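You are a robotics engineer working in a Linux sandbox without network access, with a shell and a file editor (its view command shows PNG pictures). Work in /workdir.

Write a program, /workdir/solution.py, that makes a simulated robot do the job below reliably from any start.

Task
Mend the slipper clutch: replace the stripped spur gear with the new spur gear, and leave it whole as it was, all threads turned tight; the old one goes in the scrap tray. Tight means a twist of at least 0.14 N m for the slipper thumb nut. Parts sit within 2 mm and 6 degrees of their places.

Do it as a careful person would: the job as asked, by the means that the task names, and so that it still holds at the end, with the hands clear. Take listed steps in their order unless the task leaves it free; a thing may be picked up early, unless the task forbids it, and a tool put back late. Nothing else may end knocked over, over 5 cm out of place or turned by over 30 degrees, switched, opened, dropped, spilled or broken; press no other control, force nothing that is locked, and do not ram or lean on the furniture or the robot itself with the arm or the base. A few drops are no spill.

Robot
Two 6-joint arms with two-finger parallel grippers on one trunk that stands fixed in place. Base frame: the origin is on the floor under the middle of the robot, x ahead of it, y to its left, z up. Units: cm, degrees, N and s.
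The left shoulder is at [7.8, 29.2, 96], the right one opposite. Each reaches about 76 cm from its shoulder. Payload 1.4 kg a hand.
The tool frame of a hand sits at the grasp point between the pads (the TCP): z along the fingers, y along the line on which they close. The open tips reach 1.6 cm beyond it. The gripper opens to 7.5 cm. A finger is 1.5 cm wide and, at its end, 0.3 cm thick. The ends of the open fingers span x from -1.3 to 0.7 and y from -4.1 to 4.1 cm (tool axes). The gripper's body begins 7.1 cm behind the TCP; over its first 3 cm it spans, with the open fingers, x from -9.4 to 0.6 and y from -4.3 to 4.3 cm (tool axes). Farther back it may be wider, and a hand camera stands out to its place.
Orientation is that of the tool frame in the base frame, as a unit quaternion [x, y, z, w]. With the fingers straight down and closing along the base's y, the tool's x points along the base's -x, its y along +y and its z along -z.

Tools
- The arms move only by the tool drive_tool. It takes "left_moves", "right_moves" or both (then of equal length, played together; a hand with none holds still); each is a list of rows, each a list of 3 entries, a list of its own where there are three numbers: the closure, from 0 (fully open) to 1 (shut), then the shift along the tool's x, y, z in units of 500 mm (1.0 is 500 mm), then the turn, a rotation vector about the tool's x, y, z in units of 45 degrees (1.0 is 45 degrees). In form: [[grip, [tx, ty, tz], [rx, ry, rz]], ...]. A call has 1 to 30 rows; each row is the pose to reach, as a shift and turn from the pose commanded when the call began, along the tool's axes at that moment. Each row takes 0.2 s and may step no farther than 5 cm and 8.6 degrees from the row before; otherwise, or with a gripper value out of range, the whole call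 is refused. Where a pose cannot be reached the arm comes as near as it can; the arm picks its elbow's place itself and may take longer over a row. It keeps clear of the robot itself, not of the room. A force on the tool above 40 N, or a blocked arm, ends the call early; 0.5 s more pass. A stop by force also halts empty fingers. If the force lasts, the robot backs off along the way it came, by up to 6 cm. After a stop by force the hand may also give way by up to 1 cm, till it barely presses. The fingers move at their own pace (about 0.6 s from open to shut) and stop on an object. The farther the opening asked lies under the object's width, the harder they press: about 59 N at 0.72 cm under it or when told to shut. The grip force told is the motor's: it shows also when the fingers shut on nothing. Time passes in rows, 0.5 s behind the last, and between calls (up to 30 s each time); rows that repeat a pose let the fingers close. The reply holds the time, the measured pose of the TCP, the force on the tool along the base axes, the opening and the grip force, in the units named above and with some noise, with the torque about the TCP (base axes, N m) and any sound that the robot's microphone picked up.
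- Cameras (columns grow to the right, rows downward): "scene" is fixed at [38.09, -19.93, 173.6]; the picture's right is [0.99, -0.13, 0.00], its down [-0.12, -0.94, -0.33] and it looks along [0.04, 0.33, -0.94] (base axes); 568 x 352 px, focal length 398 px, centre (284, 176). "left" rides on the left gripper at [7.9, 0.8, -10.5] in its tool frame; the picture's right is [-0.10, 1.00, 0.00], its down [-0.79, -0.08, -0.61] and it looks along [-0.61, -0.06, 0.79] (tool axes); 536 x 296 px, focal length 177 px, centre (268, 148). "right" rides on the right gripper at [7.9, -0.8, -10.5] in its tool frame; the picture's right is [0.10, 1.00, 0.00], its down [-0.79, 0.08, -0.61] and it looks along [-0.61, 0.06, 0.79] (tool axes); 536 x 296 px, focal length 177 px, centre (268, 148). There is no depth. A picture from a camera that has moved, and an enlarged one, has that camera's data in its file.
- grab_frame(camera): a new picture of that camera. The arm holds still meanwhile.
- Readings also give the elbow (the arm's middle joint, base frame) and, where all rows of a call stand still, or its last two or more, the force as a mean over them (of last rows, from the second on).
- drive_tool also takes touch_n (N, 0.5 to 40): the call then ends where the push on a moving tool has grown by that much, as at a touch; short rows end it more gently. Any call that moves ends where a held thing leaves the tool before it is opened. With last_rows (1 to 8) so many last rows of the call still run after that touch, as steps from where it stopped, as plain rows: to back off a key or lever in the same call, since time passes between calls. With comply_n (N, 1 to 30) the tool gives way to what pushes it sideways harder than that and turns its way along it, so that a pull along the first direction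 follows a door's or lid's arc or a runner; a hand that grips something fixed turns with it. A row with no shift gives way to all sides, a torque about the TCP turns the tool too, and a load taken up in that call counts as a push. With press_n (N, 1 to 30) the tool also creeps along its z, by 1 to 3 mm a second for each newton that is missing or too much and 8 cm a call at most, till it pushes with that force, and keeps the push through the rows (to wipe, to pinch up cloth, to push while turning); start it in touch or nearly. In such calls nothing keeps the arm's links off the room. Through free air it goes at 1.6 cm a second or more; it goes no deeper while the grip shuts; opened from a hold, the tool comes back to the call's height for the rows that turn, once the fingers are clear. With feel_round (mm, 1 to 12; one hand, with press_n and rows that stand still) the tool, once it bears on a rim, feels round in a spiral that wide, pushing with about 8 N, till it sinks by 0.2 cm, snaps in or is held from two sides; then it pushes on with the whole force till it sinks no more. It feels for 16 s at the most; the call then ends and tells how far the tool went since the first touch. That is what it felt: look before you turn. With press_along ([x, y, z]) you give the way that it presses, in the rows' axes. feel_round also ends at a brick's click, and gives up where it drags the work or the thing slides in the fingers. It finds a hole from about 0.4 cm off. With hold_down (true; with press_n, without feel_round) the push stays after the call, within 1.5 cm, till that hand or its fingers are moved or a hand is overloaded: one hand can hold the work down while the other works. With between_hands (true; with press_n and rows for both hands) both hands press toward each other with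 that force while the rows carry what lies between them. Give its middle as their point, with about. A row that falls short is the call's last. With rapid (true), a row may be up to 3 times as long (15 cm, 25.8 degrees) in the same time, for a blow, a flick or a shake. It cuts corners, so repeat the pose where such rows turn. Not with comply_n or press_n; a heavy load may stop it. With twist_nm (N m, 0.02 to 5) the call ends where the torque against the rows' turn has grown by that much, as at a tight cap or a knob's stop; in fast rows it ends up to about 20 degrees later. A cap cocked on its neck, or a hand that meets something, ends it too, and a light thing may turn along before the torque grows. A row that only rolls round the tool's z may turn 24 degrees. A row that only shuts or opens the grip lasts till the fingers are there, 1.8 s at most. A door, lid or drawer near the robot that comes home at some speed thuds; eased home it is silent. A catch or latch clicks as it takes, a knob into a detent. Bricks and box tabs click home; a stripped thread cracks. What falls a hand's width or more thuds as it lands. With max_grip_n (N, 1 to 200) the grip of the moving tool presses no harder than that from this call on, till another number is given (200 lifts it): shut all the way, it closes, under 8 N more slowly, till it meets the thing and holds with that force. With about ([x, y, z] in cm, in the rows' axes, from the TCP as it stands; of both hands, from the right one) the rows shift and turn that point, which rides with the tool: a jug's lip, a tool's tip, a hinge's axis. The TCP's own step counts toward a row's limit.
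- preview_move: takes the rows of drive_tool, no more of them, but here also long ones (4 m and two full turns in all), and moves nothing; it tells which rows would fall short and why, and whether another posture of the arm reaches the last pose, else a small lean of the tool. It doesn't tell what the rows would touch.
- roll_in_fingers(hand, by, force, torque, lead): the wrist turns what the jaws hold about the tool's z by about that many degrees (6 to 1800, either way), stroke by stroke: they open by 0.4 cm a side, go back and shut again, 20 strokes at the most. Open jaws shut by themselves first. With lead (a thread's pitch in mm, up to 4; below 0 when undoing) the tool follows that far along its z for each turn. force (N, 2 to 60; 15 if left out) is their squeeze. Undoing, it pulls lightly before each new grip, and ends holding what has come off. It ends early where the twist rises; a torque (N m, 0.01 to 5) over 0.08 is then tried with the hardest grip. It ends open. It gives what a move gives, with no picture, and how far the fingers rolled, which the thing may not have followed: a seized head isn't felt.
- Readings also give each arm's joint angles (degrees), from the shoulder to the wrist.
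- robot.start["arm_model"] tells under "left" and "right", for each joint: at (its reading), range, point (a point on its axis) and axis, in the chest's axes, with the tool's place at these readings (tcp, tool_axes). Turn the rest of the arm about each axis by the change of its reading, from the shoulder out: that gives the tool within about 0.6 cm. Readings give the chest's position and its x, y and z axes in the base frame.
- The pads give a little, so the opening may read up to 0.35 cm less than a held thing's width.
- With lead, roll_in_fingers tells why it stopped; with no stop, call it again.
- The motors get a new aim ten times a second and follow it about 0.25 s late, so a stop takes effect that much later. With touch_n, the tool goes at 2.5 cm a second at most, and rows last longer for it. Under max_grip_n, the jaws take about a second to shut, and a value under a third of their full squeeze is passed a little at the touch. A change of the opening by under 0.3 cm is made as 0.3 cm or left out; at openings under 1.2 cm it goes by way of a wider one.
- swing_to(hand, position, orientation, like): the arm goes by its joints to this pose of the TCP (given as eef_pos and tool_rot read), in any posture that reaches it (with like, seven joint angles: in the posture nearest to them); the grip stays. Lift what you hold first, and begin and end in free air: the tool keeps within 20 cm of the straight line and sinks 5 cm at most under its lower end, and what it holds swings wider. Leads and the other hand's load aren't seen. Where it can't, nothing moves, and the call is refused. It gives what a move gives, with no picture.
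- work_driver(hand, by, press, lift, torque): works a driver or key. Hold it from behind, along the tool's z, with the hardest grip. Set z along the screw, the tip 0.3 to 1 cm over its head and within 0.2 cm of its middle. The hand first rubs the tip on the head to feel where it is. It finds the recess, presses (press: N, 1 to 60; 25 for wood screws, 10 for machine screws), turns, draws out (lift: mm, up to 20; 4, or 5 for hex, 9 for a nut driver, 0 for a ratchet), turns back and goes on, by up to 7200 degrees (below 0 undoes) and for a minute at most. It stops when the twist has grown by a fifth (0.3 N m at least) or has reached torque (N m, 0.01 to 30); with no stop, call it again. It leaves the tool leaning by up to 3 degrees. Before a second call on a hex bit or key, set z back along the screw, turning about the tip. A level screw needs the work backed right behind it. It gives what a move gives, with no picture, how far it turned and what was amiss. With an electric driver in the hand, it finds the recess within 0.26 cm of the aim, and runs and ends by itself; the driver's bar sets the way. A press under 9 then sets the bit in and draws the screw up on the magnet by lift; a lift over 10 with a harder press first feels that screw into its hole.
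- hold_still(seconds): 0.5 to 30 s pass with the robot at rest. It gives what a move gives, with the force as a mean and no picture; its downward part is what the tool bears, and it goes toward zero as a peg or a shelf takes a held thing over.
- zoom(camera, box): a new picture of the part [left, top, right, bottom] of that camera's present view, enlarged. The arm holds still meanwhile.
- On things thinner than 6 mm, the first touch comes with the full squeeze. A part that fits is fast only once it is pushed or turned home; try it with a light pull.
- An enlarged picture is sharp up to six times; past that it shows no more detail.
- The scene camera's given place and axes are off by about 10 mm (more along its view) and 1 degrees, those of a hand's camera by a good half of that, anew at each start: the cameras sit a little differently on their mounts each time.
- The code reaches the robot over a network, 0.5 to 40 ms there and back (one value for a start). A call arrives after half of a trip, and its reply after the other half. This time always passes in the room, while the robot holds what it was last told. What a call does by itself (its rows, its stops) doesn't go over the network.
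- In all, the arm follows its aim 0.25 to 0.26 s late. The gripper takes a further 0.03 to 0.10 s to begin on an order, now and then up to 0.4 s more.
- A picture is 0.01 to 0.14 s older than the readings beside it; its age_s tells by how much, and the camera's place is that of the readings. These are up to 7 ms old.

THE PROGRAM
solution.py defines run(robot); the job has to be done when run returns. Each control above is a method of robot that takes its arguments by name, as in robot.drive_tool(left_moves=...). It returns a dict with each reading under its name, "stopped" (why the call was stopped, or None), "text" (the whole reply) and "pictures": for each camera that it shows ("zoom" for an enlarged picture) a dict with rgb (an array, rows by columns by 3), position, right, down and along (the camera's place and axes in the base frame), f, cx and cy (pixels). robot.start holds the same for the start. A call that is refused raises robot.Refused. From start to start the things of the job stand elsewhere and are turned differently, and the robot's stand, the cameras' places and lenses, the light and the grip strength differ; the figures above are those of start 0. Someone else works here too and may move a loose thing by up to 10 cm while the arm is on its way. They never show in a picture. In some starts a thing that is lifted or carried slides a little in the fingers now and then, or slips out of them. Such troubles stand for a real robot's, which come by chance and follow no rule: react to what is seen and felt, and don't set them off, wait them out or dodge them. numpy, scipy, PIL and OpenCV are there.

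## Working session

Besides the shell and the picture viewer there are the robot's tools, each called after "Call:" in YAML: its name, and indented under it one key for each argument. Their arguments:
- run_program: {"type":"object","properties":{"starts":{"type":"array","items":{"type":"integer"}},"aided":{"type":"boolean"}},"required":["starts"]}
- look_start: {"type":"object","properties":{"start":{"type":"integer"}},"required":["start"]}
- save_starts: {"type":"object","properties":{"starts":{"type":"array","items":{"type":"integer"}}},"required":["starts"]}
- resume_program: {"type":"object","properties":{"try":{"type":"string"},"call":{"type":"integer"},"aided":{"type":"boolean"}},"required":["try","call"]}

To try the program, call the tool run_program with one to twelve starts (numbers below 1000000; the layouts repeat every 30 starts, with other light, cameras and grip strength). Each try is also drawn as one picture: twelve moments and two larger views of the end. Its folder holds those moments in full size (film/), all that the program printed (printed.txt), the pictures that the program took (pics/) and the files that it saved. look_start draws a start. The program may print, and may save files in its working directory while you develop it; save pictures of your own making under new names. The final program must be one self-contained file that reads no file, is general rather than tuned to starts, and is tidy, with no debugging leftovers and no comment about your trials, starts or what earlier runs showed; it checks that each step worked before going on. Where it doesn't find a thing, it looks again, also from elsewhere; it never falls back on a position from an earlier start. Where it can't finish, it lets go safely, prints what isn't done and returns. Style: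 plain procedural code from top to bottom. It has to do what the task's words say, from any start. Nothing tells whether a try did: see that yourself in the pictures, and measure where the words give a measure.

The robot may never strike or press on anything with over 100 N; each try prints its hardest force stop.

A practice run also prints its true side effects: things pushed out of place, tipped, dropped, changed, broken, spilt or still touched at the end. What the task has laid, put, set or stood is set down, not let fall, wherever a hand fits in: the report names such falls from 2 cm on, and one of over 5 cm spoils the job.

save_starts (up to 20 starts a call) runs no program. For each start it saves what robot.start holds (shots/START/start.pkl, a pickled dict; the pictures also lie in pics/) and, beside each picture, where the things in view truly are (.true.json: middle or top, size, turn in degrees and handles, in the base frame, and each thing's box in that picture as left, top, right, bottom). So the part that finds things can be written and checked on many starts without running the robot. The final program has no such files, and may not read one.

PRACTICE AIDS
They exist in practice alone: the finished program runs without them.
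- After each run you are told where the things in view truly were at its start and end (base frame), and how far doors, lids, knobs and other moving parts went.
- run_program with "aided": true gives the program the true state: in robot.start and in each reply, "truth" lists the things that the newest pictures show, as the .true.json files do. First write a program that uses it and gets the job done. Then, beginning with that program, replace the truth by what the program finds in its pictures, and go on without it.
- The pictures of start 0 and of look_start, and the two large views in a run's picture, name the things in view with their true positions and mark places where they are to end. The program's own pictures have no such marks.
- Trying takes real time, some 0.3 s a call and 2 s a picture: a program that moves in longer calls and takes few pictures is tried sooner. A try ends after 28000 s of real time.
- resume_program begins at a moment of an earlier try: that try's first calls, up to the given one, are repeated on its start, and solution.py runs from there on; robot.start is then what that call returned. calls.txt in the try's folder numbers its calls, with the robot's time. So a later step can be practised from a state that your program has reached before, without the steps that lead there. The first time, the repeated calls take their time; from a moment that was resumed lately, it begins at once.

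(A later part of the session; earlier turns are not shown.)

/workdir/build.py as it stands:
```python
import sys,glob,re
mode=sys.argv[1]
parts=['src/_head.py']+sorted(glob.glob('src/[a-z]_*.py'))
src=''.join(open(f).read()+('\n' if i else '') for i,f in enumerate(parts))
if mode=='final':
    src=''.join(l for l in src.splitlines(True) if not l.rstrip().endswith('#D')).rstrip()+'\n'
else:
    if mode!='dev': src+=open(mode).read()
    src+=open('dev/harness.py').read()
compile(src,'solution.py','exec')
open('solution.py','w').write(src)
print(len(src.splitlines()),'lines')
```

```bash
cd /workdir && cp -r src src_bak_039 && python3 - <<'E'
s=open('build.py').read()
s=s.replace("""endswith('#D')).rstrip()+'\\n'
""","""endswith('#D')).rstrip()+'\\n'
    src=re.sub(r'\\n+(# -----)',r'\\n\\n\\n\\1',src)
    src=re.sub(r'\\n{4,}','\\n\\n\\n',src)
""")
open('build.py','w').write(s)
E
python3 build.py final && sed -n 1,620p solution.py
```

```text
1890 lines
"""Replace the stripped spur gear of a slipper clutch.

The thumb nut, the spring and the outer plate come off the shaft and are stood on the mat, the stripped gear goes in
the scrap tray, and the new gear, the plate, the spring and the nut go back on. The nut is tightened to a measured
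twist. A hand finds its true place from the grid printed on the mat, and finds each part by fitting its outline to the
hand camera's picture. Lengths are in cm; the steps are listed in STEPS, near the end.
"""
import cv2
import numpy as np
from numpy.linalg import inv, norm
from scipy import ndimage
from scipy.optimize import least_squares
from scipy.spatial.transform import Rotation


# ---------------------------------------------------------------- geometry

def turn(vector):
    """Rotation matrix of a rotation vector (radians)."""
    return cv2.Rodrigues(np.asarray(vector, float))[0]


def turn_vector(matrix):
    return Rotation.from_matrix(matrix).as_rotvec()


def yaw_matrix(degrees):
    return turn([0, 0, np.radians(degrees)])


def frame(position=(0, 0, 0), rotation=np.eye(3)):
    pose = np.eye(4)
    pose[:3, :3] = rotation
    pose[:3, 3] = position
    return pose


def carry(pose, points):
    """Points of a frame, seen from the frame in which its pose is given."""
    return np.asarray(points, float) @ pose[:3, :3].T + pose[:3, 3]


def nudged(pose, step):
    """A pose shifted by step[:3] and turned about its own origin by step[3:]."""
    return frame(pose[:3, 3] + step[:3], turn(step[3:]) @ pose[:3, :3])


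def gap(goal, pose):
    """The step that leads from pose to goal."""
    return np.r_[goal[:3, 3] - pose[:3, 3], turn_vector(goal[:3, :3] @ pose[:3, :3].T)]


def wrap(value, period):
    return (value + period / 2) % period - period / 2


def unit(vectors):
    return vectors / (np.linalg.norm(vectors, axis=-1, keepdims=True) + 1e-12)


def bearing(vector):
    return np.degrees(np.arctan2(vector[1], vector[0]))


# ---------------------------------------------------------------- the arms
# Poses are true tool poses in the mat frame: origin in the middle of the mat's top, x from the
# gearbox toward the motor, z up. The motors read a little off; the offset is learnt from pictures.

JOINTS = [0, 1, 3, 4, 5, 6]
FRICTION = np.radians([0.3, 0.9, 0.55, 0.62, 0.55, 0.33])
DROOP = np.radians([0, 0.2, 0.05, 0.1, 0, 0])
FULL_OPENING = 7.5
DOUBTS = np.r_[[0.03] * 6, [0.02] * 4, [0.5] * 3, [0.02] * 3, [2.0] * 3, 0.01, 0.01, 0.06]
PLAY = np.radians([0.18, 0.05, 0.05, 0.08, 0.1, 0.1])

job = {}


def call(name, **arguments):
    reply = getattr(job["robot"], name)(**arguments)
    job["readings"].update(reply)
    return reply


def reading(arm, name):
    return np.array(job["readings"][arm["side"] + "_" + name], float)


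def finger_gap(arm):
    return float(reading(arm, "gripper_width"))


def read_pose(arm):
    return frame(reading(arm, "eef_pos"), Rotation.from_quat(reading(arm, "tool_rot")).as_matrix())


def read_angles(arm):
    return solve_angles(arm, read_pose(arm), np.radians(reading(arm, "joint angles")[JOINTS]), 0)[0]


def forget_offsets(arm):
    arm.update(offsets=np.zeros(len(DOUBTS) + 6), spread=np.diag(np.r_[DOUBTS, PLAY] ** 2))


def make_arm(side):
    start = job["robot"].start
    model = start["arm_model"][side]
    chest = frame(start["chest position"], np.array(start["chest axes"], float).T)
    u, _, vt = np.linalg.svd(np.array(model["tool_axes"], float).T)
    arm = {"side": side, "axes": unit(np.array(model["axis"], float)[JOINTS]) @ chest[:3, :3].T,
           "points": carry(chest, np.array(model["point"])[JOINTS]), "zero": np.radians(model["at"])[JOINTS],
           "limits": np.radians(model["range"])[JOINTS].T, "tool": chest @ frame(model["tcp"], u @ vt),
           "opening": FULL_OPENING, "holds": None, "calibrated": False}
    forget_offsets(arm)
    arm["aim"] = read_angles(arm)
    arm["lens"] = make_view(start["pictures"][side])
    arm["eye"] = inv(read_pose(arm)) @ arm["lens"]["claimed"]
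    return arm


def forward(arm, angles):
    """The tool pose that the motors read at these joint angles, and its change with each joint."""
    link, axes, points = frame(), [], []
    for axis, point, change in zip(arm["axes"], arm["points"], angles - arm["zero"]):
        axes.append(link[:3, :3] @ axis)
        points.append(carry(link, point))
        rotation = turn(axis * change)
        link = link @ frame(point - rotation @ point, rotation)
    pose = link @ arm["tool"]
    return pose, np.hstack([np.cross(axes, pose[:3, 3] - points), axes]).T


def offset_terms(pose, slopes):
    """How joint offsets, sag, the hand's seat, the mat's place and joint play shift the tool."""
    terms = np.zeros((6, len(DOUBTS) + 6))
    terms[:, :6] = terms[:, 22:] = slopes
    terms[:, 6:10] = slopes[:, 1:5] * slopes[2, 1:5] / 30
    terms[:3, 10:13] = terms[3:, 13:16] = pose[:3, :3]
    terms[:, 16:22] = np.eye(6)
    terms[:3, 19:22] = np.cross(np.eye(3), pose[:3, 3] - job["mat"][:3, 3]).T
    return terms


def true_pose(arm, angles=None):
    pose, slopes = forward(arm, read_angles(arm) if angles is None else angles)
    return inv(job["mat"]) @ nudged(pose, offset_terms(pose, slopes) @ arm["offsets"])


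def learn_offsets(arm, seen):
    """Kalman update of the offsets with a tool pose that a picture gave."""
    pose, slopes = forward(arm, read_angles(arm))
    terms, spread = offset_terms(pose, slopes), arm["spread"]
    spread[22:], spread[:, 22:] = 0, 0
    spread += np.diag(np.r_[0.01 * DOUBTS, PLAY] ** 2)
    arm["offsets"][22:] = 0
    noise = np.diag(np.r_[[0.015] * 3, [0.001] * 3] ** 2)
    gain = spread @ terms.T @ inv(terms @ spread @ terms.T + noise)
    arm["offsets"] += gain @ (gap(job["mat"] @ seen, pose) - terms @ arm["offsets"])
    arm["spread"] = spread - gain @ terms @ spread


def solve_angles(arm, goal, angles, corrected=1):
    """Joint angles for a pose in the base frame, and whether they reach it."""
    for _ in range(25):
        pose, slopes = forward(arm, angles)
        miss = gap(goal, nudged(pose, offset_terms(pose, slopes) @ arm["offsets"]) if corrected else pose)
        if norm(miss[:3]) + 20 * norm(miss[3:]) < 0.003:
            return angles, True
        step = np.linalg.solve(slopes.T @ slopes + 1e-5 * np.eye(6), slopes.T @ miss)
        angles = angles + step * min(1, 0.4 / np.abs(step).max())
    return angles, False


def joint_room(arm, angles):
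    """Degrees left to the nearest joint limit."""
    return np.degrees(min((angles - arm["limits"][0]).min(), (arm["limits"][1] - angles).min()))


def hand_pose(place, heading, tilt):
    """Fingers down and closing level, leaning forward by tilt along this heading."""
    return frame(place, yaw_matrix(heading) @ turn([0, -np.radians(tilt), 0]) @ np.diag([-1.0, 1, -1]))


def row_shares(way, step):
    """How far along a way each row goes, slowly at both ends."""
    count = int(np.ceil(max(norm(way[:3]) / step, np.degrees(norm(way[3:])) / 5.5, 1)))
    shares = np.array([0.4] + [1.0] * count + [0.4]) if count > 1 else np.ones(2)
    return np.cumsum(shares) / shares.sum()


def between(start, goal, step):
    """Poses on the straight way from start (left out) to goal."""
    way = gap(goal, start)
    return [nudged(start, way * share) for share in row_shares(way, step)]


def joint_path(arm, poses):
    """The present joint angles and those of these poses, or None if one is out of reach."""
    path = [read_angles(arm)]
    for pose in poses:
        angles, reached = solve_angles(arm, job["mat"] @ pose, path[-1])
        if not reached or joint_room(arm, angles) < min(0.7, joint_room(arm, path[0]) - 0.3):
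            return None
        path.append(angles)
    return path


def tool_row(arm, step):
    return [1 - arm["opening"] / FULL_OPENING, (step[:3, 3] / 50).tolist(),
            (np.degrees(turn_vector(step[:3, :3])) / 45).tolist()]


def send(arm, aims, **options):
    """Play rows of joint angles as tool rows, in as many calls as it takes. Tells why they were stopped."""
    rows = [arm["aim"]]
    for aim in aims:
        way = gap(forward(arm, aim)[0], forward(arm, rows[-1])[0])
        # A nearly straight elbow has to move slowly, or the hand swings on after it.
        elbow_step = np.radians(np.interp(np.degrees(min(aim[2], rows[-1][2])), [28, 50], [1, 4.5]))
        steps = max(norm(way[:3]) / 4.6, np.degrees(norm(way[3:])) / 8.2, abs(aim[2] - rows[-1][2]) / elbow_step)
        rows += list(np.linspace(rows[-1], aim, int(steps) + 2)[1:])
    for first in range(1, len(rows), 30):
        origin = inv(forward(arm, arm["aim"])[0])
        moves = [tool_row(arm, origin @ forward(arm, aim)[0]) for aim in rows[first:first + 30]]
        reply = call("drive_tool", **{arm["side"] + "_moves": moves}, **options)
        arm["aim"] = rows[first:first + 30][-1]
        stopped = reply["stopped"] or next((key for key in reply if "out of reach" in key), None)
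        if stopped:
            arm["aim"] = read_angles(arm)
            return stopped
    return None


def check_stop(arm, stopped):
    """Raise a setback if the held part has left the fingers or the move was cut short."""
    if arm["holds"] and abs(finger_gap(arm) - WIDTHS[arm["holds"][0]]) > 0.4:
        job["missing"], arm["holds"] = arm["holds"][0], None
        raise RuntimeError("the %s slipped out of the fingers" % job["missing"])
    if stopped:
        raise RuntimeError("the %s arm was stopped: %s" % (arm["side"], stopped))


def drive(arm, path, **options):
    """Go along a path of joint angles, each joint's aim ahead of it by its friction. Tells of a stop by twist."""
    if path is None:
        raise RuntimeError("the %s arm cannot reach where it has to go" % arm["side"])
    lead, aims = np.clip(arm["aim"] + DROOP - path[0], -FRICTION, FRICTION), []
    for before, angles in zip(path, path[1:]):
        lead = np.clip(lead + 30 * (angles - before), -FRICTION, FRICTION)
        aims.append(np.clip(angles + lead - DROOP, arm["limits"][0] + 0.002, arm["limits"][1] - 0.002))
    stopped = send(arm, aims, **options)
    check_stop(arm, None if "twist_nm" in options else stopped)
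    return stopped


def move(arm, goal, step=2.5):
    drive(arm, joint_path(arm, between(true_pose(arm), goal, step)))


def relax(arm):
    """Aim at where the joints are, so that none of them is about to slip."""
    check_stop(arm, send(arm, [read_angles(arm) - DROOP]))


def set_fingers(arm, opening, **options):
    arm["opening"] = float(np.clip(opening, 0, FULL_OPENING))
    send(arm, [arm["aim"]], **options)


# ---------------------------------------------------------------- pictures

def make_view(picture):
    """A picture with its lens data and the camera pose that the motors claim."""
    axes = np.array([picture["right"], picture["down"], picture["along"]], float).T
    u, _, vt = np.linalg.svd(axes)
    rgb = np.asarray(picture["rgb"])[..., :3]
    return {"rgb": rgb, "f": picture["f"], "centre": np.array([picture["cx"], picture["cy"]], float),
            "claimed": frame(picture["position"], u @ vt),
            "soft": cv2.GaussianBlur(16 * np.sqrt(rgb.astype(np.float32) + 6), (0, 0), 0.8)}


def project(view, points, camera=None):
    local = carry(inv(view["pose"] if camera is None else camera), points)
    return view["centre"] + view["f"] * local[..., :2] / np.maximum(local[..., 2:], 0.1)


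def on_level(view, pixels, height):
    """Where the rays through these pixels meet the level plane at this height."""
    flat = (np.asarray(pixels, float) - view["centre"]) / view["f"]
    rays = np.concatenate([flat, np.ones_like(flat[..., :1])], -1) @ view["pose"][:3, :3].T
    eye = view["pose"][:3, 3]
    return eye + rays * (height - eye[2]) / np.minimum(rays[..., 2:], -1e-3)


def sample(image, pixels):
    """Image values at a two-dimensional array of pixel places."""
    grid = (pixels - 0.5).astype(np.float32)
    return cv2.remap(image, grid[..., 0], grid[..., 1], cv2.INTER_LINEAR, borderMode=cv2.BORDER_REPLICATE)


def in_picture(view, pixels, margin=2):
    rows, columns = view["rgb"].shape[:2]
    return np.all((pixels > margin) & (pixels < np.array([columns, rows]) - margin), -1)


def colour_mask(view, name):
    """The pixels of one colour. "bluish" is the mat with its bright lines, "mat" its ground alone."""
    smooth = cv2.GaussianBlur(view["rgb"].astype(np.float32), (0, 0), 1.0) + 1
    r, g, b = smooth[..., 0], smooth[..., 1], smooth[..., 2]
    bluish = (b > 1.08 * r) & (g > 1.04 * r) & (r > 0.36 * b) & (g > 0.6 * b) & (b > 0.93 * g) & (b > 35)
    mat = bluish & (b > 1.22 * r) & (g > 1.14 * r) & (b > 60)
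    level = np.percentile(g[mat], 70) if mat.sum() > 500 else 180.0
    low, high = smooth.min(-1), smooth.max(-1)
    return {"bluish": bluish, "mat": mat & (g > 0.5 * level),
            "nut": (r < 0.42 * b) & (g < 0.68 * b) & (b > 40),
            "plate": (b < 0.42 * r) & (g > 0.55 * r) & (g < 1.02 * r) & (r > 45),
            "spring": (g > 1.35 * r) & (g > 1.15 * b) & (g > 25),
            "tray": (g < 0.52 * r) & (b < 0.58 * r) & (r > 50),
            "new gear": (low > 0.8 * high) & (low > min(0.95 * level, 205)) & (r > 0.88 * b),
            "old gear": (low > 0.62 * high) & (high < 0.8 * level) & ~mat}[name]


# ---------------------------------------------------------------- camera pose from the mat's grid

def grid_line_points(view):
    """Rays to the middles of the bright lines on the mat, their directions and their strengths."""
    rgb = view["rgb"]
    light = np.log(rgb[..., 0].astype(np.float32) * 0.6 + rgb[..., 1].astype(np.float32) * 0.4 + 8)
    gx, gy, xx, xy, yy = [ndimage.gaussian_filter(light, 1.2, order=order)
                          for order in ((0, 1), (1, 0), (0, 2), (1, 1), (2, 0))]
    root = np.sqrt((xx - yy) ** 2 / 4 + xy ** 2)
    across, along = (xx + yy) / 2 - root, (xx + yy) / 2 + root
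    angle = 0.5 * np.arctan2(2 * xy, xx - yy) + np.pi / 2
    shift = -(gx * np.cos(angle) + gy * np.sin(angle)) / np.minimum(across, -1e-6)
    du, dv = shift * np.cos(angle), shift * np.sin(angle)
    good = (across < -0.003) & (np.abs(along) < -0.45 * across) & (np.abs(du) < 0.55) & (np.abs(dv) < 0.55)
    good &= ndimage.binary_erosion(colour_mask(view, "bluish"), iterations=3)
    weight = np.maximum(-across, 0) ** 2
    angle = 0.5 * np.arctan2(ndimage.gaussian_filter(weight * np.sin(2 * angle), 1.5),
                             ndimage.gaussian_filter(weight * np.cos(2 * angle), 1.5))[good]
    v, u = np.nonzero(good)
    flat = (np.c_[u + 0.5 + du[good], v + 0.5 + dv[good]] - view["centre"]) / view["f"]
    return np.c_[flat, np.ones(len(u))], np.c_[-np.sin(angle), np.cos(angle), np.zeros(len(u))], -across[good]


def line_bearings(rays, directions, rotation):
    normals = np.cross(rays, directions) @ rotation.T
    return np.arctan2(normals[:, 0], -normals[:, 1])


def square_up(rays, directions, rotation):
    """Turn the camera until the lines run along the mat's axes."""
    for spread in np.radians([8, 8, 5, 5, 3, 3, 2, 2, 2]):
        angles = line_bearings(rays, directions, rotation)
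        error = wrap(angles, np.pi / 2)
        slope = np.array([wrap(line_bearings(rays, directions, turn(1e-4 * axis) @ rotation) - angles, np.pi) / 1e-4
                          for axis in np.eye(3)]).T
        weight = 1 / (1 + (error / spread) ** 2) ** 2 / (1 + 0.3 * np.sum(slope ** 2, 1))
        normal = slope.T @ (slope * weight[:, None]) + 1e-3 * np.eye(3)
        rotation = turn(-np.linalg.solve(normal, slope.T @ (weight * error))) @ rotation
    return rotation


def grid_pose(view, guess, height_doubt=1.5):
    """Camera pose in the mat frame from the 1 cm and 5 cm lines, or None if too few are seen."""
    rays, directions, strength = grid_line_points(view)
    steep = (unit(rays) @ guess[:3, :3].T)[:, 2] < -0.33
    if steep.sum() < 300:
        return None
    rays, directions, strength = rays[steep], directions[steep], strength[steep]
    rotation = square_up(rays, directions, guess[:3, :3])
    angles = line_bearings(rays, directions, rotation)
    straight = np.abs(wrap(angles, np.pi / 2)) < np.radians(7)
    rays, strength = rays[straight], strength[straight]
    family = (np.abs(wrap(angles[straight], np.pi)) < np.pi / 4).astype(int)
    if min(family.sum(), (1 - family).sum()) < 100:
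        return None
    each = np.arange(len(rays))
    world = rays @ rotation.T
    spots = world[:, :2] / -world[:, 2:]
    spread = np.sum((spots - np.median(spots, 0)) ** 2, 1)
    weight = np.exp(-spread * guess[2, 3] ** 2 / 98)
    heights = guess[2, 3] + np.arange(-height_doubt, height_doubt, 0.03)
    waves = [np.exp(2j * np.pi * np.outer(heights, spots[family == k, k])) @ weight[family == k] for k in (0, 1)]
    best = np.argmax(np.abs(waves[0]) + np.abs(waves[1]))
    place = np.r_[[-np.angle(wave[best]) / (2 * np.pi) for wave in waves], heights[best]]
    for width, span in ((0.15, 7), (0.12, 10), (0.08, 15), (0.05, 30), (0.03, 50), (0.03, 50), (0.02, 50), (0.02, 50)):
        world = rays @ rotation.T
        spots = world[:, :2] / -world[:, 2:]
        cross = spots[each, family]
        error = wrap(place[family] + place[2] * cross, 1.0)
        slope = np.zeros((len(rays), 6))
        slope[each, family] = 1
        slope[:, 2] = cross
        for k in range(3):
            moved = np.cross(np.eye(3)[k], world)
            slope[:, 3 + k] = place[2] * (moved[each, family] + cross * moved[:, 2]) / -world[:, 2]
        weight = np.exp(-spread * place[2] ** 2 / (2 * span ** 2)) / (1 + (error / width) ** 2) ** 2
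        weight /= 1 + np.sum(spots ** 2, 1)
        normal = slope.T @ (slope * weight[:, None]) + 1e-6 * np.eye(6)
        step = -np.linalg.solve(normal, slope.T @ (weight * error))
        place, rotation = place + step[:3], turn(step[3:]) @ rotation
    fits = np.abs(error) < 0.08
    if fits.mean() < 0.65 or 0.03 * np.sqrt(np.diag(inv(normal))[:3].max()) > 0.06:
        return None
    number = np.round(place[family] + place[2] * cross).astype(int) % 5
    for k in (0, 1):
        bold = np.array([strength[fits & (family == k) & (number == j)].sum()
                         / (np.sum(fits & (family == k) & (number == j)) + 20) for j in range(5)])
        clear = np.sort(bold)[-1] > 1.4 * np.sort(bold)[-2]
        place[k] = guess[k, 3] + wrap(place[k] - np.argmax(bold) - guess[k, 3], 5 if clear else 1)
    return frame(place, rotation)


# ---------------------------------------------------------------- fitting outlines to edges

def outline_pixels(view, outline, camera=None):
    """Pixels and unit normals of an outline given as points and tangents."""
    points, tangents = outline
    pixels = project(view, points, camera)
    along = unit(project(view, points + 0.01 * tangents, camera) - pixels)
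    return pixels, np.c_[-along[:, 1], along[:, 0]]


def edge_offsets(view, pixels, normals, reach):
    """For each pixel, how far along its normal the nearest strong edge lies, and its strength."""
    steps = np.arange(-reach - 1, reach + 1.01, 0.5)
    strip = sample(view["soft"], pixels[:, None] + steps[None, :, None] * normals[:, None])
    slope = np.linalg.norm(strip[:, 2:] - strip[:, :-2], axis=2) / np.sqrt(3)
    steps = steps[1:-1]
    peaks = (slope[:, 1:-1] >= slope[:, :-2]) & (slope[:, 1:-1] >= slope[:, 2:])
    liking = peaks * np.sqrt(slope[:, 1:-1]) * np.exp(-0.5 * (steps[1:-1] / reach) ** 2)
    best, each = np.argmax(liking, 1) + 1, np.arange(len(pixels))
    before, top, after = slope[each, best - 1], slope[each, best], slope[each, best + 1]
    fine = np.clip(0.5 * (before - after) / np.minimum(before - 2 * top + after, -1e-6), -0.5, 0.5)
    return steps[best] + 0.5 * fine, top * peaks.any(1) * in_picture(view, pixels)


def edge_map(view, pixels, normals, reach):
    """How well an outline lies on edges, for every shift of up to reach pixels."""
    pad = reach + 1
    gx, gy = [np.pad(cv2.Sobel(view["soft"], cv2.CV_32F, *order) / 8, ((pad, pad), (pad, pad), (0, 0)))
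              for order in ((1, 0), (0, 1))]
    xx, xy, yy = (gx * gx).mean(2), (gx * gy).mean(2), (gy * gy).mean(2)
    score = np.zeros((2 * reach + 1, 2 * reach + 1), np.float32)
    seen = in_picture(view, pixels, 0)
    for (u, v), (a, b) in zip(pixels[seen].astype(int), normals[seen]):
        cut = np.s_[v + 1:v + 2 * reach + 2, u + 1:u + 2 * reach + 2]
        across = a * a * xx[cut] + 2 * a * b * xy[cut] + b * b * yy[cut]
        total = xx[cut] + yy[cut]
        score += (across / (total + 1e-3)) ** 4 * total / (total + 12)
    return score / len(pixels)


def best_shift(score):
    score = cv2.GaussianBlur(score, (0, 0), 1.0)
    v, u = np.unravel_index(np.argmax(score), score.shape)
    return np.array([u, v], float) - len(score) // 2, float(score[v, u])


def fit_outline(views, draw, start, doubt, reaches=(5, 3, 2, 2, 1.5), centre=None):
    """Adjust numbers until draw(view, numbers), pixels and normals, lies on edges in all views.

    Returns the numbers and the share of the outline that found its edge.
    """
    numbers, doubt = np.array(start, float), np.asarray(doubt, float)
    centre = numbers.copy() if centre is None else centre
    for reach in reaches:
        slopes, offsets, strengths = [], [], []
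        for view in views:
            pixels, normals = draw(view, numbers)
            offset, strength = edge_offsets(view, pixels, normals, reach)
            slopes.append(np.array([np.sum((draw(view, numbers + 1e-4 * axis)[0] - pixels) * normals, 1) / 1e-4
                                    for axis in np.eye(len(numbers))]).T)
            offsets.append(offset)
            strengths.append(strength)
        slope, offset, strength = np.vstack(slopes), np.concatenate(offsets), np.concatenate(strengths)
        step = np.zeros(len(numbers))
        for width in (reach, reach / 2, reach / 3):
            weight = strength ** 2 / (strength ** 2 + 36) / (1 + ((offset - slope @ step) / width) ** 2) ** 2
            step = np.linalg.solve(slope.T @ (slope * weight[:, None]) + np.diag(doubt ** -2.0),
                                   slope.T @ (weight * offset) + (centre - numbers) / doubt ** 2)
        numbers += step
    return numbers, float(np.mean((strength > 3) & (np.abs(offset - slope @ step) < 0.9)))


# ---------------------------------------------------------------- looking with a hand's camera

UPPER_MIDDLE = np.array([268, 74])


def line_outline(start, end, count):
    return np.linspace(start, end, count), np.tile(unit(np.subtract(end, start)), (count, 1))


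def ring_outline(radius, height, count=48):
    angles = np.arange(count) * 2 * np.pi / count
    ring = np.c_[np.cos(angles), np.sin(angles), np.zeros(count)]
    return radius * ring + [0, 0, height], np.c_[-ring[:, 1], ring[:, 0], ring[:, 2]]


def joined(outlines):
    return [np.vstack([outline[k] for outline in outlines]) for k in (0, 1)]


def finger_outline(side, opening):
    """Edges of one finger's end in the tool frame."""
    y = 0.5165 * opening
    parts = [line_outline([0.62, y + 0.192, 1.4], [0.62, y + 0.451, -0.04], 24),
             line_outline([0.6, y + 0.07, 1.57], [0.6, y + 0.15, 1.57], 6)]
    if opening > 1:
        parts.append(line_outline([0.35, y - 0.09, 1.6], [-0.35, y - 0.09, 1.6], 10))
    return [part * [1, side, 1] for part in joined(parts)]


def enlarged(arm, middle, times):
    """An enlarged picture about a pixel of the hand's camera."""
    size = np.array(arm["lens"]["rgb"].shape[1::-1])
    corner = np.round(np.clip(middle - size / times / 2, 0, size - size / times))
    box = np.r_[corner, corner + np.floor(size / times)].astype(int).tolist()
    return make_view(call("zoom", camera=arm["side"], box=box)["pictures"]["zoom"])


def pixel_of(arm, point):
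    """Where the hand's camera now sees a point of the tool frame."""
    return project(arm["lens"], point, arm["eye"])


def calibrate_eye(arm):
    """Find the camera's true seat on the hand from the open and the shut fingertips."""
    views = []
    for opening in (0, FULL_OPENING):
        set_fingers(arm, opening)
        views.append(dict(enlarged(arm, pixel_of(arm, [0, 0, 1.0]), 3.35), opening=opening))
    eye, step = arm["eye"], np.zeros(6)
    doubt = np.r_[[1.0] * 3, [0.012] * 3]
    tips = np.array([[0.6, -4, 1.57], [0.6, 4, 1.57]])
    seen = [project(views[1], tip, eye)
            + best_shift(edge_map(views[1], *outline_pixels(views[1], finger_outline(side, FULL_OPENING), eye), 70))[0]
            for side, tip in zip((-1, 1), tips)]
    step = least_squares(lambda x: np.r_[np.ravel(project(views[1], tips, nudged(eye, x)) - seen), x / doubt], step).x

    def draw(view, numbers):
        return outline_pixels(view, joined([finger_outline(side, view["opening"]) for side in (-1, 1)]),
                              nudged(eye, numbers))

    step, share = fit_outline(views, draw, step, doubt, (8, 8, 5, 5, 3, 3, 2, 2), np.zeros(6))
    if share > 0.6:
        arm.update(eye=nudged(eye, step), calibrated=True)


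def height_doubt(arm):
    terms = offset_terms(*forward(arm, read_angles(arm)))
    return float(np.clip(3 * np.sqrt(terms[2] @ arm["spread"] @ terms[2]), 0.5, 3))


def placed(arm, view):
    """Add to a fresh view of a hand's camera where the camera, the hand and its load are."""
    tool = true_pose(arm)
    view.update(pose=tool @ arm["eye"], tool=tool, opening=finger_gap(arm), load=arm["holds"])
    return view


def locate(arm):
    """Take a picture of the mat and learn from its grid where the hand truly is. Returns the view."""
    view = enlarged(arm, UPPER_MIDDLE, 2)
    pose = grid_pose(view, true_pose(arm) @ arm["eye"], height_doubt(arm))
    if pose is not None:
        learn_offsets(arm, pose @ inv(arm["eye"]))
    return placed(arm, view)


def close_view(arm, point, times):
    """An enlarged picture of a point of the mat frame."""
    return placed(arm, enlarged(arm, pixel_of(arm, carry(inv(true_pose(arm)), point)), times))


def wide_view(arm):
    return placed(arm, make_view(call("grab_frame", camera=arm["side"])["pictures"][arm["side"]]))


# ---------------------------------------------------------------- the parts and their outlines
# A part's frame has its origin in the middle of its foot. Solids are (radius, bottom, top).

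SOLIDS = {"nut": [(1.02, 0, 1.1)], "spring": [(0.55, 0, 1.3)], "plate": [(1.69, 0, 0.33), (0.89, 0.33, 1.14)],
          "old gear": [(2.59, 0, 0.81)], "new gear": [(2.59, 0, 0.81)],
          "shaft": [(1.7, 6.4, 6.5), (0.295, 6.5, 10.64), (0.225, 10.64, 10.71)]}
BORES = {"nut": 0.32, "plate": 0.35, "old gear": 0.315, "new gear": 0.315}
SPINS = {"spring": np.arange(0, 360, 30), "old gear": np.arange(0, 6.6, 1.67), "new gear": np.arange(0, 6.6, 1.67)}
TEETH, TOOTH_TIP = 54, 2.8
WIDTHS = {"nut": 2.0, "spring": 1.04, "plate": 1.72, "old gear": 5.2, "new gear": 5.2}
SEATS = {"old gear": 6.5, "new gear": 6.5, "plate": 7.3, "spring": 8.45, "nut": 9.75}
LOOSE_NUT_SEAT, LAST_THREAD, THREAD_FOOT = 10.37, 10.341, 9.17


def solid_outline(radius, bottom, top, eye, toothed=False):
    if toothed:
        tips, roots = ring_outline(TOOTH_TIP, top, TEETH), ring_outline(radius, top, TEETH)
        flanks = [[part @ yaw_matrix(side * 80 / TEETH) for part in
                   (ring_outline((radius + TOOTH_TIP) / 2, top, TEETH)[0],
                    unit(ring_outline(1, 0, TEETH)[0]) @ yaw_matrix(-20 * side))] for side in (-1, 1)]
        return joined([tips, [part @ yaw_matrix(180 / TEETH) for part in roots]] + flanks)
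    count = int(24 + 30 * radius)
    edges = [ring_outline(radius, top, count), ring_outline(radius, bottom, count)]
    for side in (-1, 1):
        edge = yaw_matrix(bearing(eye) + side * np.degrees(np.arccos(min(1, radius / norm(eye[:2])))))[:, 0] * radius
        edges.append(line_outline(edge + [0, 0, bottom], edge + [0, 0, top], int(10 * (top - bottom)) + 1))
    return joined(edges)


def coil_outline(eye):
    radius, wire = 0.455, 0.087
    turns = np.linspace(0, 4, 120)
    line = np.c_[radius * np.cos(2 * np.pi * turns), radius * np.sin(2 * np.pi * turns),
                 np.interp(turns, [0, 1, 3, 4], [0.08, 0.255, 1.045, 1.22])]
    tangents = unit(np.gradient(line, axis=0))
    across = wire * unit(np.cross(tangents, eye - line))
    points, twice = np.vstack([line + across, line - across]), np.vstack([tangents, tangents])
    rays, offsets = unit(eye - points)[:, None], line[None] - points[:, None]
    ahead = np.sum(offsets * rays, 2)
```

```bash
cd /workdir && sed -n 620,1080p solution.py
```

```text
    ahead = np.sum(offsets * rays, 2)
    free = ~np.any((ahead > 2 * wire) & (np.sum(offsets ** 2, 2) - ahead ** 2 < (0.9 * wire) ** 2), 1)
    return points[free], twice[free]


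def part_outline(name, eye):
    if name == "spring":
        return coil_outline(eye)
    edges = [solid_outline(*solid, eye, "gear" in name) for solid in SOLIDS[name]]
    if name in BORES:
        edges.append(ring_outline(BORES[name], SOLIDS[name][-1][2], 36))
    return joined(edges)


def hidden(view, points, things):
    """Which points lie behind the fingers or behind the solids of these (name, pose) things."""
    steps = np.r_[0.05:1:0.05, 1:8:0.12]
    ways = points[:, None] + steps[:, None] * unit(view["pose"][:3, 3] - points)[:, None]
    x, y, z = np.moveaxis(carry(inv(view["tool"]), ways), -1, 0)
    y = np.abs(y) - 0.5165 * view["opening"]
    inside = (z < 1.65) & (x < 0.67) & (x > 0.9 * z - 2.1) & (y > -0.12) & (y < 0.55 - 0.19 * z)
    for name, pose in things:
        local = carry(inv(pose), ways)
        for radius, bottom, top in SOLIDS[name]:
            inside |= ((np.hypot(local[..., 0], local[..., 1]) < radius - 0.02)
                       & (local[..., 2] > bottom + 0.005) & (local[..., 2] < top - 0.005))
    return inside.any(1)


def seen_outline(view, name, pose, others=()):
    """The edges of a part at this pose that the view can see, in the part's frame."""
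    points, tangents = part_outline(name, carry(inv(pose), view["pose"][:3, 3]))
    things = list(others) + ([] if name == "spring" else [(name, pose)])
    free = ~hidden(view, carry(pose, points), things) & in_picture(view, project(view, carry(pose, points)), -20)
    return points[free], tangents[free]


def drawn(view, outline, pose):
    return outline_pixels(view, (carry(pose, outline[0]), outline[1] @ pose[:3, :3].T))


def refine_part(view, name, pose, doubt, others=(), prior=None, reaches=(5, 3, 2, 2)):
    """Fit a part's pose to the edges near it. Returns it, and the share of its outline that was found."""
    outline = seen_outline(view, name, pose, others)
    if len(outline[0]) < 25:
        return pose, 0.0
    centre = np.zeros(6) if prior is None else gap(prior, pose) * [1, 1, 1, 1, 1, 0]
    step, share = fit_outline([view], lambda _, numbers: drawn(view, outline, nudged(pose, numbers)),
                              np.zeros(6), doubt, reaches, centre)
    return nudged(pose, step), share


def search_part(view, name, poses, reach, others=(), level=True):
    """Shift each of these poses across the view to where it fits best; the best come first."""
    found = []
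    for pose in poses:
        outline = seen_outline(view, name, pose, others)
        if len(outline[0]) < 25:
            continue
        shift, score = best_shift(edge_map(view, *drawn(view, outline, pose), reach))
        top = carry(pose, [0, 0, SOLIDS[name][-1][2]])
        if level:
            moved = on_level(view, project(view, top) + shift, top[2]) - top
        else:
            moved = view["pose"][:3, :2] @ shift * carry(inv(view["pose"]), top)[2] / view["f"]
        found.append((score, frame(moved) @ pose))
    return [pose for _, pose in sorted(found, key=lambda each: -each[0])]


def spun(name, pose):
    return [pose @ frame(rotation=yaw_matrix(spin)) for spin in SPINS.get(name, [0])]


def fit_resting(view, name, place, reach=40, others=()):
    """The pose of an upright part that stands at about this place."""
    doubt = [1, 1, 0.003, 0.0005, 0.0005, 0.3 if name in SPINS else 1e-4]
    fits = [refine_part(view, name, pose, doubt, others)
            for pose in search_part(view, name, spun(name, frame(place)), reach, others)[:2]]
    return max(fits, key=lambda fit: fit[1], default=(frame(place), 0.0))


# ---------------------------------------------------------------- room to move
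# An obstacle is an upright block: x, y, yaw, half length, half width, corner radius, top.

TABLE, TRAY_FLOOR, TRAY_RIM, TRAY_HALF = -1.6, 0.4, 2.4, 5.5
MAT_HALF = np.array([22.0, 13.0])
SHAFT, SHAFT_TIP = np.array([0.0, 1.0, 0.0]), 10.71
PEGS = [(-16.5, -7), (-16.5, 1), (-16.5, 8.5), (-0.5, -8.5), (7, -8.5)]
TRANSMISSION = [(-6.7, 1, 0, 3.5, 3.5, 3.5, 4.0), (-6.7, 1, 0, 0.7, 0.7, 0.7, 5.0), (-10, 1, 0, 0.7, 0.7, 0.7, 4.0),
                (-3.3, 1, 0, 0.7, 3.2, 0.7, 4.0), (-1.5, 1, 0, 3.0, 2.3, 0.5, 4.0), (1.6, 1, 0, 4.2, 2.5, 1.6, 5.4),
                (0, 1, 0, 1.7, 1.7, 1.7, 6.5), (3.5, 1, 0, 0.9, 0.9, 0.9, 7.5)]


def block_points(xs, ys, zs):
    return np.stack(np.meshgrid(xs, ys, zs), -1).reshape(-1, 3)


def finger_points(side, opening):
    points = []
    for back in (0, 0.3, 0.7, 1.2, 1.8, 2.6, 3.5, 4.7, 6, 7.3, 8.7):
        thick = np.interp(back, [0, 1.8, 3.5, 8.7], [0.25, 0.55, 1.3, 1.8])
        points.append(block_points(np.linspace(0.6, -0.55 - 0.95 * back, 4 + int(back / 2)),
                                   side * (opening / 2 + np.array([0, thick])), [1.6 - back]))
    return np.vstack(points)


def hand_points(arm, opening):
    """Points of the fingers, and of the gripper's body and camera, in the tool frame."""
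    fingers = np.vstack([finger_points(side, width) for side in (-1, 1) for width in np.atleast_1d(opening)])
    body = block_points(np.linspace(-9.4, 0.6, 8), np.linspace(-4.3, 4.3, 7), [-7.1, -8.6])
    wrist = block_points(np.linspace(-9.4, 0.6, 6), np.linspace(-4.8, 4.8, 6), [-10.5, -13])
    camera = carry(arm["eye"], block_points([-2.2, 0, 2.2], [-2.2, 0, 2.2], [-2.6, 0.3]))
    return fingers, np.vstack([body, wrist, camera, (camera + [0, 0, -12]) / 2])


def part_points(name):
    return np.vstack([ring_outline(radius, height, 16)[0] for radius, *heights in SOLIDS[name] for height in heights])


def block_distance(points, block, hollow=False):
    x, y, yaw, length, width, radius, top = block
    local = np.abs((points - [x, y, 0]) @ yaw_matrix(yaw))[..., :2] - [length - radius, width - radius]
    side = norm(np.maximum(local, 0), axis=-1) + np.minimum(local.max(-1), 0) - radius
    side = np.abs(side + 0.2) - 0.2 if hollow else side
    above = points[..., 2] - top
    return np.where((side > 0) & (above > 0), np.hypot(side, above), np.maximum(side, above))


def tray_block(top):
    return (*job["tray"][:2, 3], bearing(job["tray"][:, 0]), TRAY_HALF, TRAY_HALF, 0.8, top)


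def floor_distance(points):
    """Height of points over the table, the mat or the tray's floor."""
    gaps = [points[..., 2] - TABLE, block_distance(points, (0, 0, 0, *MAT_HALF, 0.2, 0))]
    if "tray" in job:
        gaps.append(block_distance(points, tray_block(job["tray"][2, 3] + TRAY_FLOOR)))
    return np.min(gaps, 0)


def clutch_blocks():
    """The shaft and the parts that are on it."""
    sizes = [(SOLIDS[name][0][0] + 0.2, foot + SOLIDS[name][-1][2]) for name, foot in job["stack"].items()]
    return [(*SHAFT[:2], 0, radius, radius, radius, top) for radius, top in sizes + [(0.3, SHAFT_TIP)]]


def obstacle_distance(points, ignored=()):
    """Distance of points from all that stands on the table; the leaflet leans back behind the mat."""
    blocks = TRANSMISSION + [(x, y, 0, 0.3, 0.3, 0.3, 0.6) for x, y in PEGS]
    blocks += [] if "clutch" in ignored else clutch_blocks()
    for name, pose in job["lying"].items():
        if name not in ignored:
            body = carry(pose, part_points(name))
            radius = norm(body[:, :2] - body[:, :2].mean(0), axis=1).max()
            blocks.append((*body[:, :2].mean(0), 0, radius, radius, radius, body[:, 2].max()))
    gaps = [block_distance(points, block) for block in blocks]
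    gaps.append(np.maximum(MAT_HALF[1] + 2 + 0.3 * points[..., 2] - points[..., 1], points[..., 2] - 25))
    if "tray" in job:
        gaps.append(block_distance(points, tray_block(job["tray"][2, 3] + TRAY_RIM), hollow=True))
    return np.min(gaps, 0)


def clearance(arm, poses, opening, ignored=(), held=None):
    """Room that the hand, and a (name, pose in the hand) that it holds, have at these poses."""
    fingers, body = hand_points(arm, opening)
    if held:
        fingers = np.vstack([fingers, carry(held[1], part_points(held[0]))])
    fingers, body = [np.array([carry(pose, points) for pose in poses]) for points in (fingers, body)]
    sunk = floor_distance(fingers).min()
    return min(obstacle_distance(fingers, ignored).min(), obstacle_distance(body, ignored).min() - 0.5,
               floor_distance(body).min() - 0.5, sunk if sunk < -0.25 else np.inf)


def outward(arm, point):
    """Heading from the arm's base to a point."""
    return bearing(point - carry(inv(job["mat"]), arm["points"][0]))


def reaching_angles(arm, pose, elbow=23):
    """Joint angles that reach this pose with some degrees to spare and the elbow bent, or None."""
    goal = job["mat"] @ pose
    swing = bearing(goal[:3, 3] - arm["points"][0])
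    roll = wrap(bearing(goal[:, 1]) - 90 - swing, 360)
    if abs(roll) > 125:
        return None
    angles, reached = solve_angles(arm, goal, np.radians([-swing, 25, 75, 60, 90, roll]))
    return angles if reached and joint_room(arm, angles) > 2 and elbow < np.degrees(angles[2]) < 135 else None


def reaches(arm, poses):
    return all(reaching_angles(arm, pose) is not None for pose in poses)


def body_allows(arm, poses):
    """Ask the robot whether its own body is in the way of these poses, which the joints reach."""
    origin = inv(forward(arm, arm["aim"])[0])
    steps = [origin @ forward(arm, reaching_angles(arm, pose))[0] for pose in poses]
    reply = call("preview_move", **{arm["side"] + "_moves": [tool_row(arm, step) for step in steps]})
    return "short" not in reply["text"]


def raised(pose, height):
    return frame([0, 0, height]) @ pose


def drawn_in(arm, pose, distance):
    return frame(yaw_matrix(outward(arm, pose[:3, 3]))[:, 0] * -distance) @ pose


def rise(arm, height, step=1.0):
    """Go straight up, or up and inward where the arm is too short for that."""
    start = true_pose(arm)
    paths = (joint_path(arm, between(start, drawn_in(arm, raised(start, height), inward * height), step))
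             for inward in (0, 0.3, 0.7, 1.5))
    drive(arm, next((path for path in paths if path), None))


def via_angles(arm, pose, height):
    """Joint angles at this height over a pose, drawn in as far as the arm needs; none if it is that high."""
    lift = height - pose[2, 3]
    options = (reaching_angles(arm, drawn_in(arm, raised(pose, lift), inward)) for inward in (0, 1, 2.5, 5, 8, -3))
    return [] if lift < 0.5 else [angles for angles in options if angles is not None][:1]


def travel(arm, goal):
    """Go to a pose by the lowest way that is clear, rising and sinking at its ends."""
    start, end = true_pose(arm), reaching_angles(arm, goal, 10)
    if end is None:
        raise RuntimeError("the %s arm cannot reach where it has to go" % arm["side"])
    at_ends, best = clearance(arm, [start, goal], finger_gap(arm), held=arm["holds"]), (-np.inf, None)
    for height in (0, 4, 7, 10, 13, 15, 18, 22):
        path = [read_angles(arm)]
        for stop in via_angles(arm, start, height) + via_angles(arm, goal, height) + [end]:
            shares = row_shares(gap(true_pose(arm, stop), true_pose(arm, path[-1])), 2.2)
            path += list(path[-1] + np.outer(shares, stop - path[-1]))
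        room = clearance(arm, [true_pose(arm, angles) for angles in path], finger_gap(arm), held=arm["holds"])
        if room > best[0] + 0.05:
            best = (room, path)
        if room > min(1.2, at_ends - 0.05):
            break
    if best[0] < min(0, at_ends - 0.3):
        raise RuntimeError("no clear way for the %s arm" % arm["side"])
    drive(arm, best[1])


def first_usable(arm, poses, opening, ignored=(), held=None, rooms=(0.9, 0.3, 0.0), lift=3.0):
    """The first of these poses that the hand can come down to with room around it, or None."""
    known = {}
    for room in rooms:
        for number, pose in enumerate(poses):
            way = [raised(pose, lift), raised(pose, lift / 3), pose]
            if number not in known:
                known[number] = clearance(arm, way, opening, ignored, held)
            if known[number] >= room:
                if reaches(arm, way[::2]) and body_allows(arm, way[::2]):
                    return pose
                known[number] = -np.inf
    return None


def approach(arm, goal, lift, tolerance):
    """Come down to a pose, again with a trimmed aim while it is missed, and rest there."""
    trim = np.zeros(3)
    for attempt in range(3):
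        if attempt:
            move(arm, raised(goal, lift), 1.0)
        move(arm, frame(trim) @ goal, 0.45)
        relax(arm)
        miss = goal[:3, 3] - true_pose(arm)[:3, 3]
        if norm(miss[:2]) < tolerance and abs(miss[2]) < 0.2:
            break
        trim = np.clip(trim + 0.6 * miss, -0.7, 0.7)


# ---------------------------------------------------------------- finding the things

MAT_HEIGHT = 76.6
LOOKOUTS = [((34, 15, 102), -25, 10), ((30, 2, 102), -50, 12), ((36, 24, 105), -5, 25), ((26, 14, 102), -40, 5),
            ((22, -4, 102), -65, 15)]


def uncovered(view, shapes):
    """The pixels of a view that none of these convex shapes covers."""
    cover = np.zeros(view["rgb"].shape[:2], np.uint8)
    for points in shapes:
        pixels = np.clip(project(view, points), -5000, 5000)
        cv2.fillConvexPoly(cover, cv2.convexHull(pixels.astype(np.int32)), 1)
    return cv2.dilate(cover, np.ones((5, 5), np.uint8)) == 0


def free_pixels(view):
    """The part of a view that the hand and its load do not cover."""
    shapes = [finger_points(-1, view["opening"]), finger_points(1, view["opening"]),
              block_points([-9.4, 0.6], [-6, 6], [-7.1, -9])]
    if view["load"]:
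        shapes.append(carry(view["load"][1], 1.1 * part_points(view["load"][0])))
    return uncovered(view, [carry(view["tool"], points) for points in shapes])


def square_outline(half, radius, height):
    """The straight sides of a level square with round corners."""
    side = line_outline([half, radius - half, height], [half, half - radius, height], 20)
    return joined([[part @ yaw_matrix(yaw) for part in side] for yaw in (0, 90, 180, 270)])


def rounded_block(x, y, length, width, radius, heights):
    """Points around the corners of a block with round upright edges."""
    corners = block_points([x - length + radius, x + length - radius], [y - width + radius, y + width - radius], [0])
    return np.vstack([ring_outline(radius, height, 12)[0] + corner for height in heights for corner in corners])


def open_pixels(view):
    """The part of a view that neither the hand nor the transmission covers."""
    shapes = [rounded_block(x, y, length, width, radius, (top - 4, top))
              for x, y, _, length, width, radius, top in TRANSMISSION + clutch_blocks()]
    return free_pixels(view) & uncovered(view, shapes)


def evidence(view, mask, points):
    """1 where a point shows the mask's colour, -1 where it does not, 0 where it is not seen."""
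    signs = np.pad(np.where(mask, 1.0, -1.0) * free_pixels(view), 1)
    pixels = np.clip(project(view, points) + 1, 0, np.array(signs.shape[::-1]) - 1).astype(int)
    return signs[pixels[..., 1], pixels[..., 0]]


def best_match(view, cues, places, yaws):
    """The level pose at which (points, mask, weight) cues fit a view best, and how well."""
    scores = np.array([sum(weight * evidence(view, mask, places[:, None] + points @ yaw_matrix(yaw).T).mean(1)
                           for points, mask, weight in cues) for yaw in yaws])
    yaw, place = np.unravel_index(np.argmax(scores), scores.shape)
    return frame(places[place], yaw_matrix(yaws[yaw])), scores.max() / sum(abs(cue[2]) for cue in cues)


def border_points(half, height, count):
    corners = np.c_[np.array([[1, 1], [-1, 1], [-1, -1], [1, -1], [1, 1]]) * half, [height] * 5]
    return np.vstack([np.linspace(a, b, count + 2)[1:-1] for a, b in zip(corners, corners[1:])])


def match_board(view, reach, yaws):
    """Where the mat's border and the transmission show in a view, in whole steps of the grid, and how well."""
    mat = colour_mask(view, "mat")
    cues = [(border_points(MAT_HALF - 0.6, 0, 16), mat, 2), (border_points(MAT_HALF + 0.7, 0, 16), mat, -2),
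            (border_points([10, 7.5], 0, 6), mat, 1), (block_points([-8, -6, -4], [-0.5, 1, 2.5], [3.2]), mat, -1),
            (ring_outline(2.2, 7.3, 12)[0] + SHAFT, mat, -1),
            (ring_outline(0.7, 10.5, 12)[0] + SHAFT, colour_mask(view, "nut"), 0.5),
            (ring_outline(1.3, 7.6, 12)[0] + SHAFT, colour_mask(view, "plate"), 0.5)]
    span = np.arange(-reach, reach + 1.0)
    return best_match(view, cues, block_points(span, span, [0]), yaws)


def find_mat(arm):
    """Set the mat frame from the grid's lines, the mat's border and the transmission on it."""
    job["mat"] = frame([0, 0, MAT_HEIGHT])
    view = enlarged(arm, UPPER_MIDDLE, 2)
    claimed = true_pose(arm) @ arm["eye"]
    rays, directions, _ = grid_line_points(view)
    steep = (unit(rays) @ claimed[:3, :3].T)[:, 2] < -0.5
    if steep.sum() < 300:
        return False
    lines = line_bearings(rays[steep], directions[steep], claimed[:3, :3])
    grid = frame(claimed[:3, 3] * [1, 1, 0], turn([0, 0, np.angle(np.exp(4j * lines).sum()) / 4]))
    camera = grid_pose(view, inv(grid) @ claimed, 3.0)
    if camera is None:
        return False
    view = wide_view(arm)
    view.update(pose=camera, tool=camera @ inv(arm["eye"]))
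    board, score = match_board(view, 45, [0, 90, 180, 270])
    if score < 0.34:
        return False
    job["mat"] = job["mat"] @ grid @ board
    learn_offsets(arm, inv(board) @ view["tool"])
    return True


def floor_height(point):
    return 0.0 if np.all(np.abs(point[:2]) < MAT_HALF) else TABLE


def colour_spots(view, name, height):
    """Patches of a thing's colour on the table, as (pixel, place at this height, area in square cm)."""
    mask = colour_mask(view, name) & open_pixels(view)
    _, _, stats, middles = cv2.connectedComponentsWithStats(mask.astype(np.uint8))
    spots = []
    for count, pixel in zip(stats[1:, cv2.CC_STAT_AREA], middles[1:] + 0.5):
        place = on_level(view, pixel, height)
        local = carry(inv(view["pose"]), place)
        if count > 2 and abs(place[0]) < 36 and -28 < place[1] < MAT_HALF[1] + 2:
            spots.append((pixel, place, count * local[2] ** 3 / norm(local) / view["f"] ** 2))
    return spots


def find_tray(view):
    """Update the tray's pose from its red silhouette and its rim; tells whether enough of it was seen."""
    spots = [spot for spot in colour_spots(view, "tray", 1.2) if spot[2] > 3]
    if sum(spot[2] for spot in spots) < 10:
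        return False
    free = open_pixels(view)
    red, mat = colour_mask(view, "tray") & free, colour_mask(view, "mat") & free
    votes = red - 1.5 * mat - 0.05 * free
    box = rounded_block(0, 0, TRAY_HALF, TRAY_HALF, 0.6, (0, TRAY_RIM))
    rim = joined([square_outline(half, 0.8, TRAY_RIM) for half in (TRAY_HALF, TRAY_HALF - 0.3)])

    def pose_of(numbers):
        return frame([*numbers[:2], level], yaw_matrix(numbers[2]))

    def covered(image, numbers):
        pixels = project(view, carry(pose_of(numbers), box)) - 0.5
        cover = np.zeros(image.shape, np.uint8)
        cv2.fillConvexPoly(cover, cv2.convexHull(np.clip(pixels * 16, -1e5, 1e5).astype(np.int32)), 1, shift=4)
        return image[cover > 0].sum()

    place = max(spots, key=lambda spot: spot[2])[1]
    best, level = np.r_[place[:2], 0], floor_height(place)
    for step, yaws in ((1.2, np.arange(-45, 45, 10)), (0.4, np.arange(-9, 10, 3)), (0.12, np.arange(-2, 3))):
        shifts = np.arange(-3, 4) * step
        best = max(best + block_points(shifts, shifts, yaws), key=lambda numbers: covered(votes, numbers))
    starts, fits = [best] + ([np.r_[job["tray"][:2, 3], bearing(job["tray"][:, 0])]] if "tray" in job else []), []
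    for start in starts:
        seen = evidence(view, free, carry(pose_of(start), rim[0])) > 0
        if seen.sum() > 40:
            outline = [part[seen] for part in rim]
            numbers, share = fit_outline([view], lambda _, numbers: drawn(view, outline, pose_of(numbers)),
                                         start, [0.5, 0.5, 5], (4, 3, 2, 2))
            if (covered(votes, numbers) > 0.75 * covered(votes, best)
                    and covered(red, numbers) > 0.5 * covered(free, numbers)):
                fits.append((share, numbers))
    share, numbers = max(fits, key=lambda fit: fit[0], default=(0, None))
    if share > 0.4:
        job["tray"] = pose_of(numbers)
    return share > 0.4


def middle_of(name, pose):
    return carry(pose, [0, 0, SOLIDS[name][-1][2] / 2])


def lean_of(pose):
    return np.degrees(np.arccos(np.clip(pose[2, 2], -1, 1)))


def looks_right(view, name, pose, share):
    """Whether a fit lies on edges, shows the part's colour and hides the mat; glare may spoil one of these."""
    radius, _, height = SOLIDS[name][-1]
    body = carry(pose, np.vstack([ring_outline(0.6 * radius, height / 2, 12)[0],
                                  ring_outline(0.9 * radius, height / 4, 12)[0]]))
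    covering = evidence(view, colour_mask(view, "mat"), body).mean() < 0
    coloured = np.mean(evidence(view, colour_mask(view, name), body) > 0) > 0.1
    return sum([share > 0.5, covering, coloured]) > 1


def resting_guesses(view, name, pixel):
    """Poses in which a part seen at this pixel may rest: upright on a level, or leaning on the mat's edge."""
    half, guesses = SOLIDS[name][-1][2] / 2, []
    for level in [0, TABLE] + ([job["tray"][2, 3] + TRAY_FLOOR] if "tray" in job else []):
        place = on_level(view, pixel, level + half) - [0, 0, half]
        if np.abs(floor_distance(place + ring_outline(0.5, 0, 4)[0])).min() < 0.05:
            guesses.append(frame(place))
    for axis, side in ((0, -1), (0, 1), (1, -1), (1, 1)) if "gear" in name else ():
        down = side * np.eye(3)[axis]
        for lean in np.radians(np.arange(19, 56, 4)):
            foot = down * (MAT_HALF[axis] - TABLE / np.tan(lean) - 2.65 * np.cos(lean))
```

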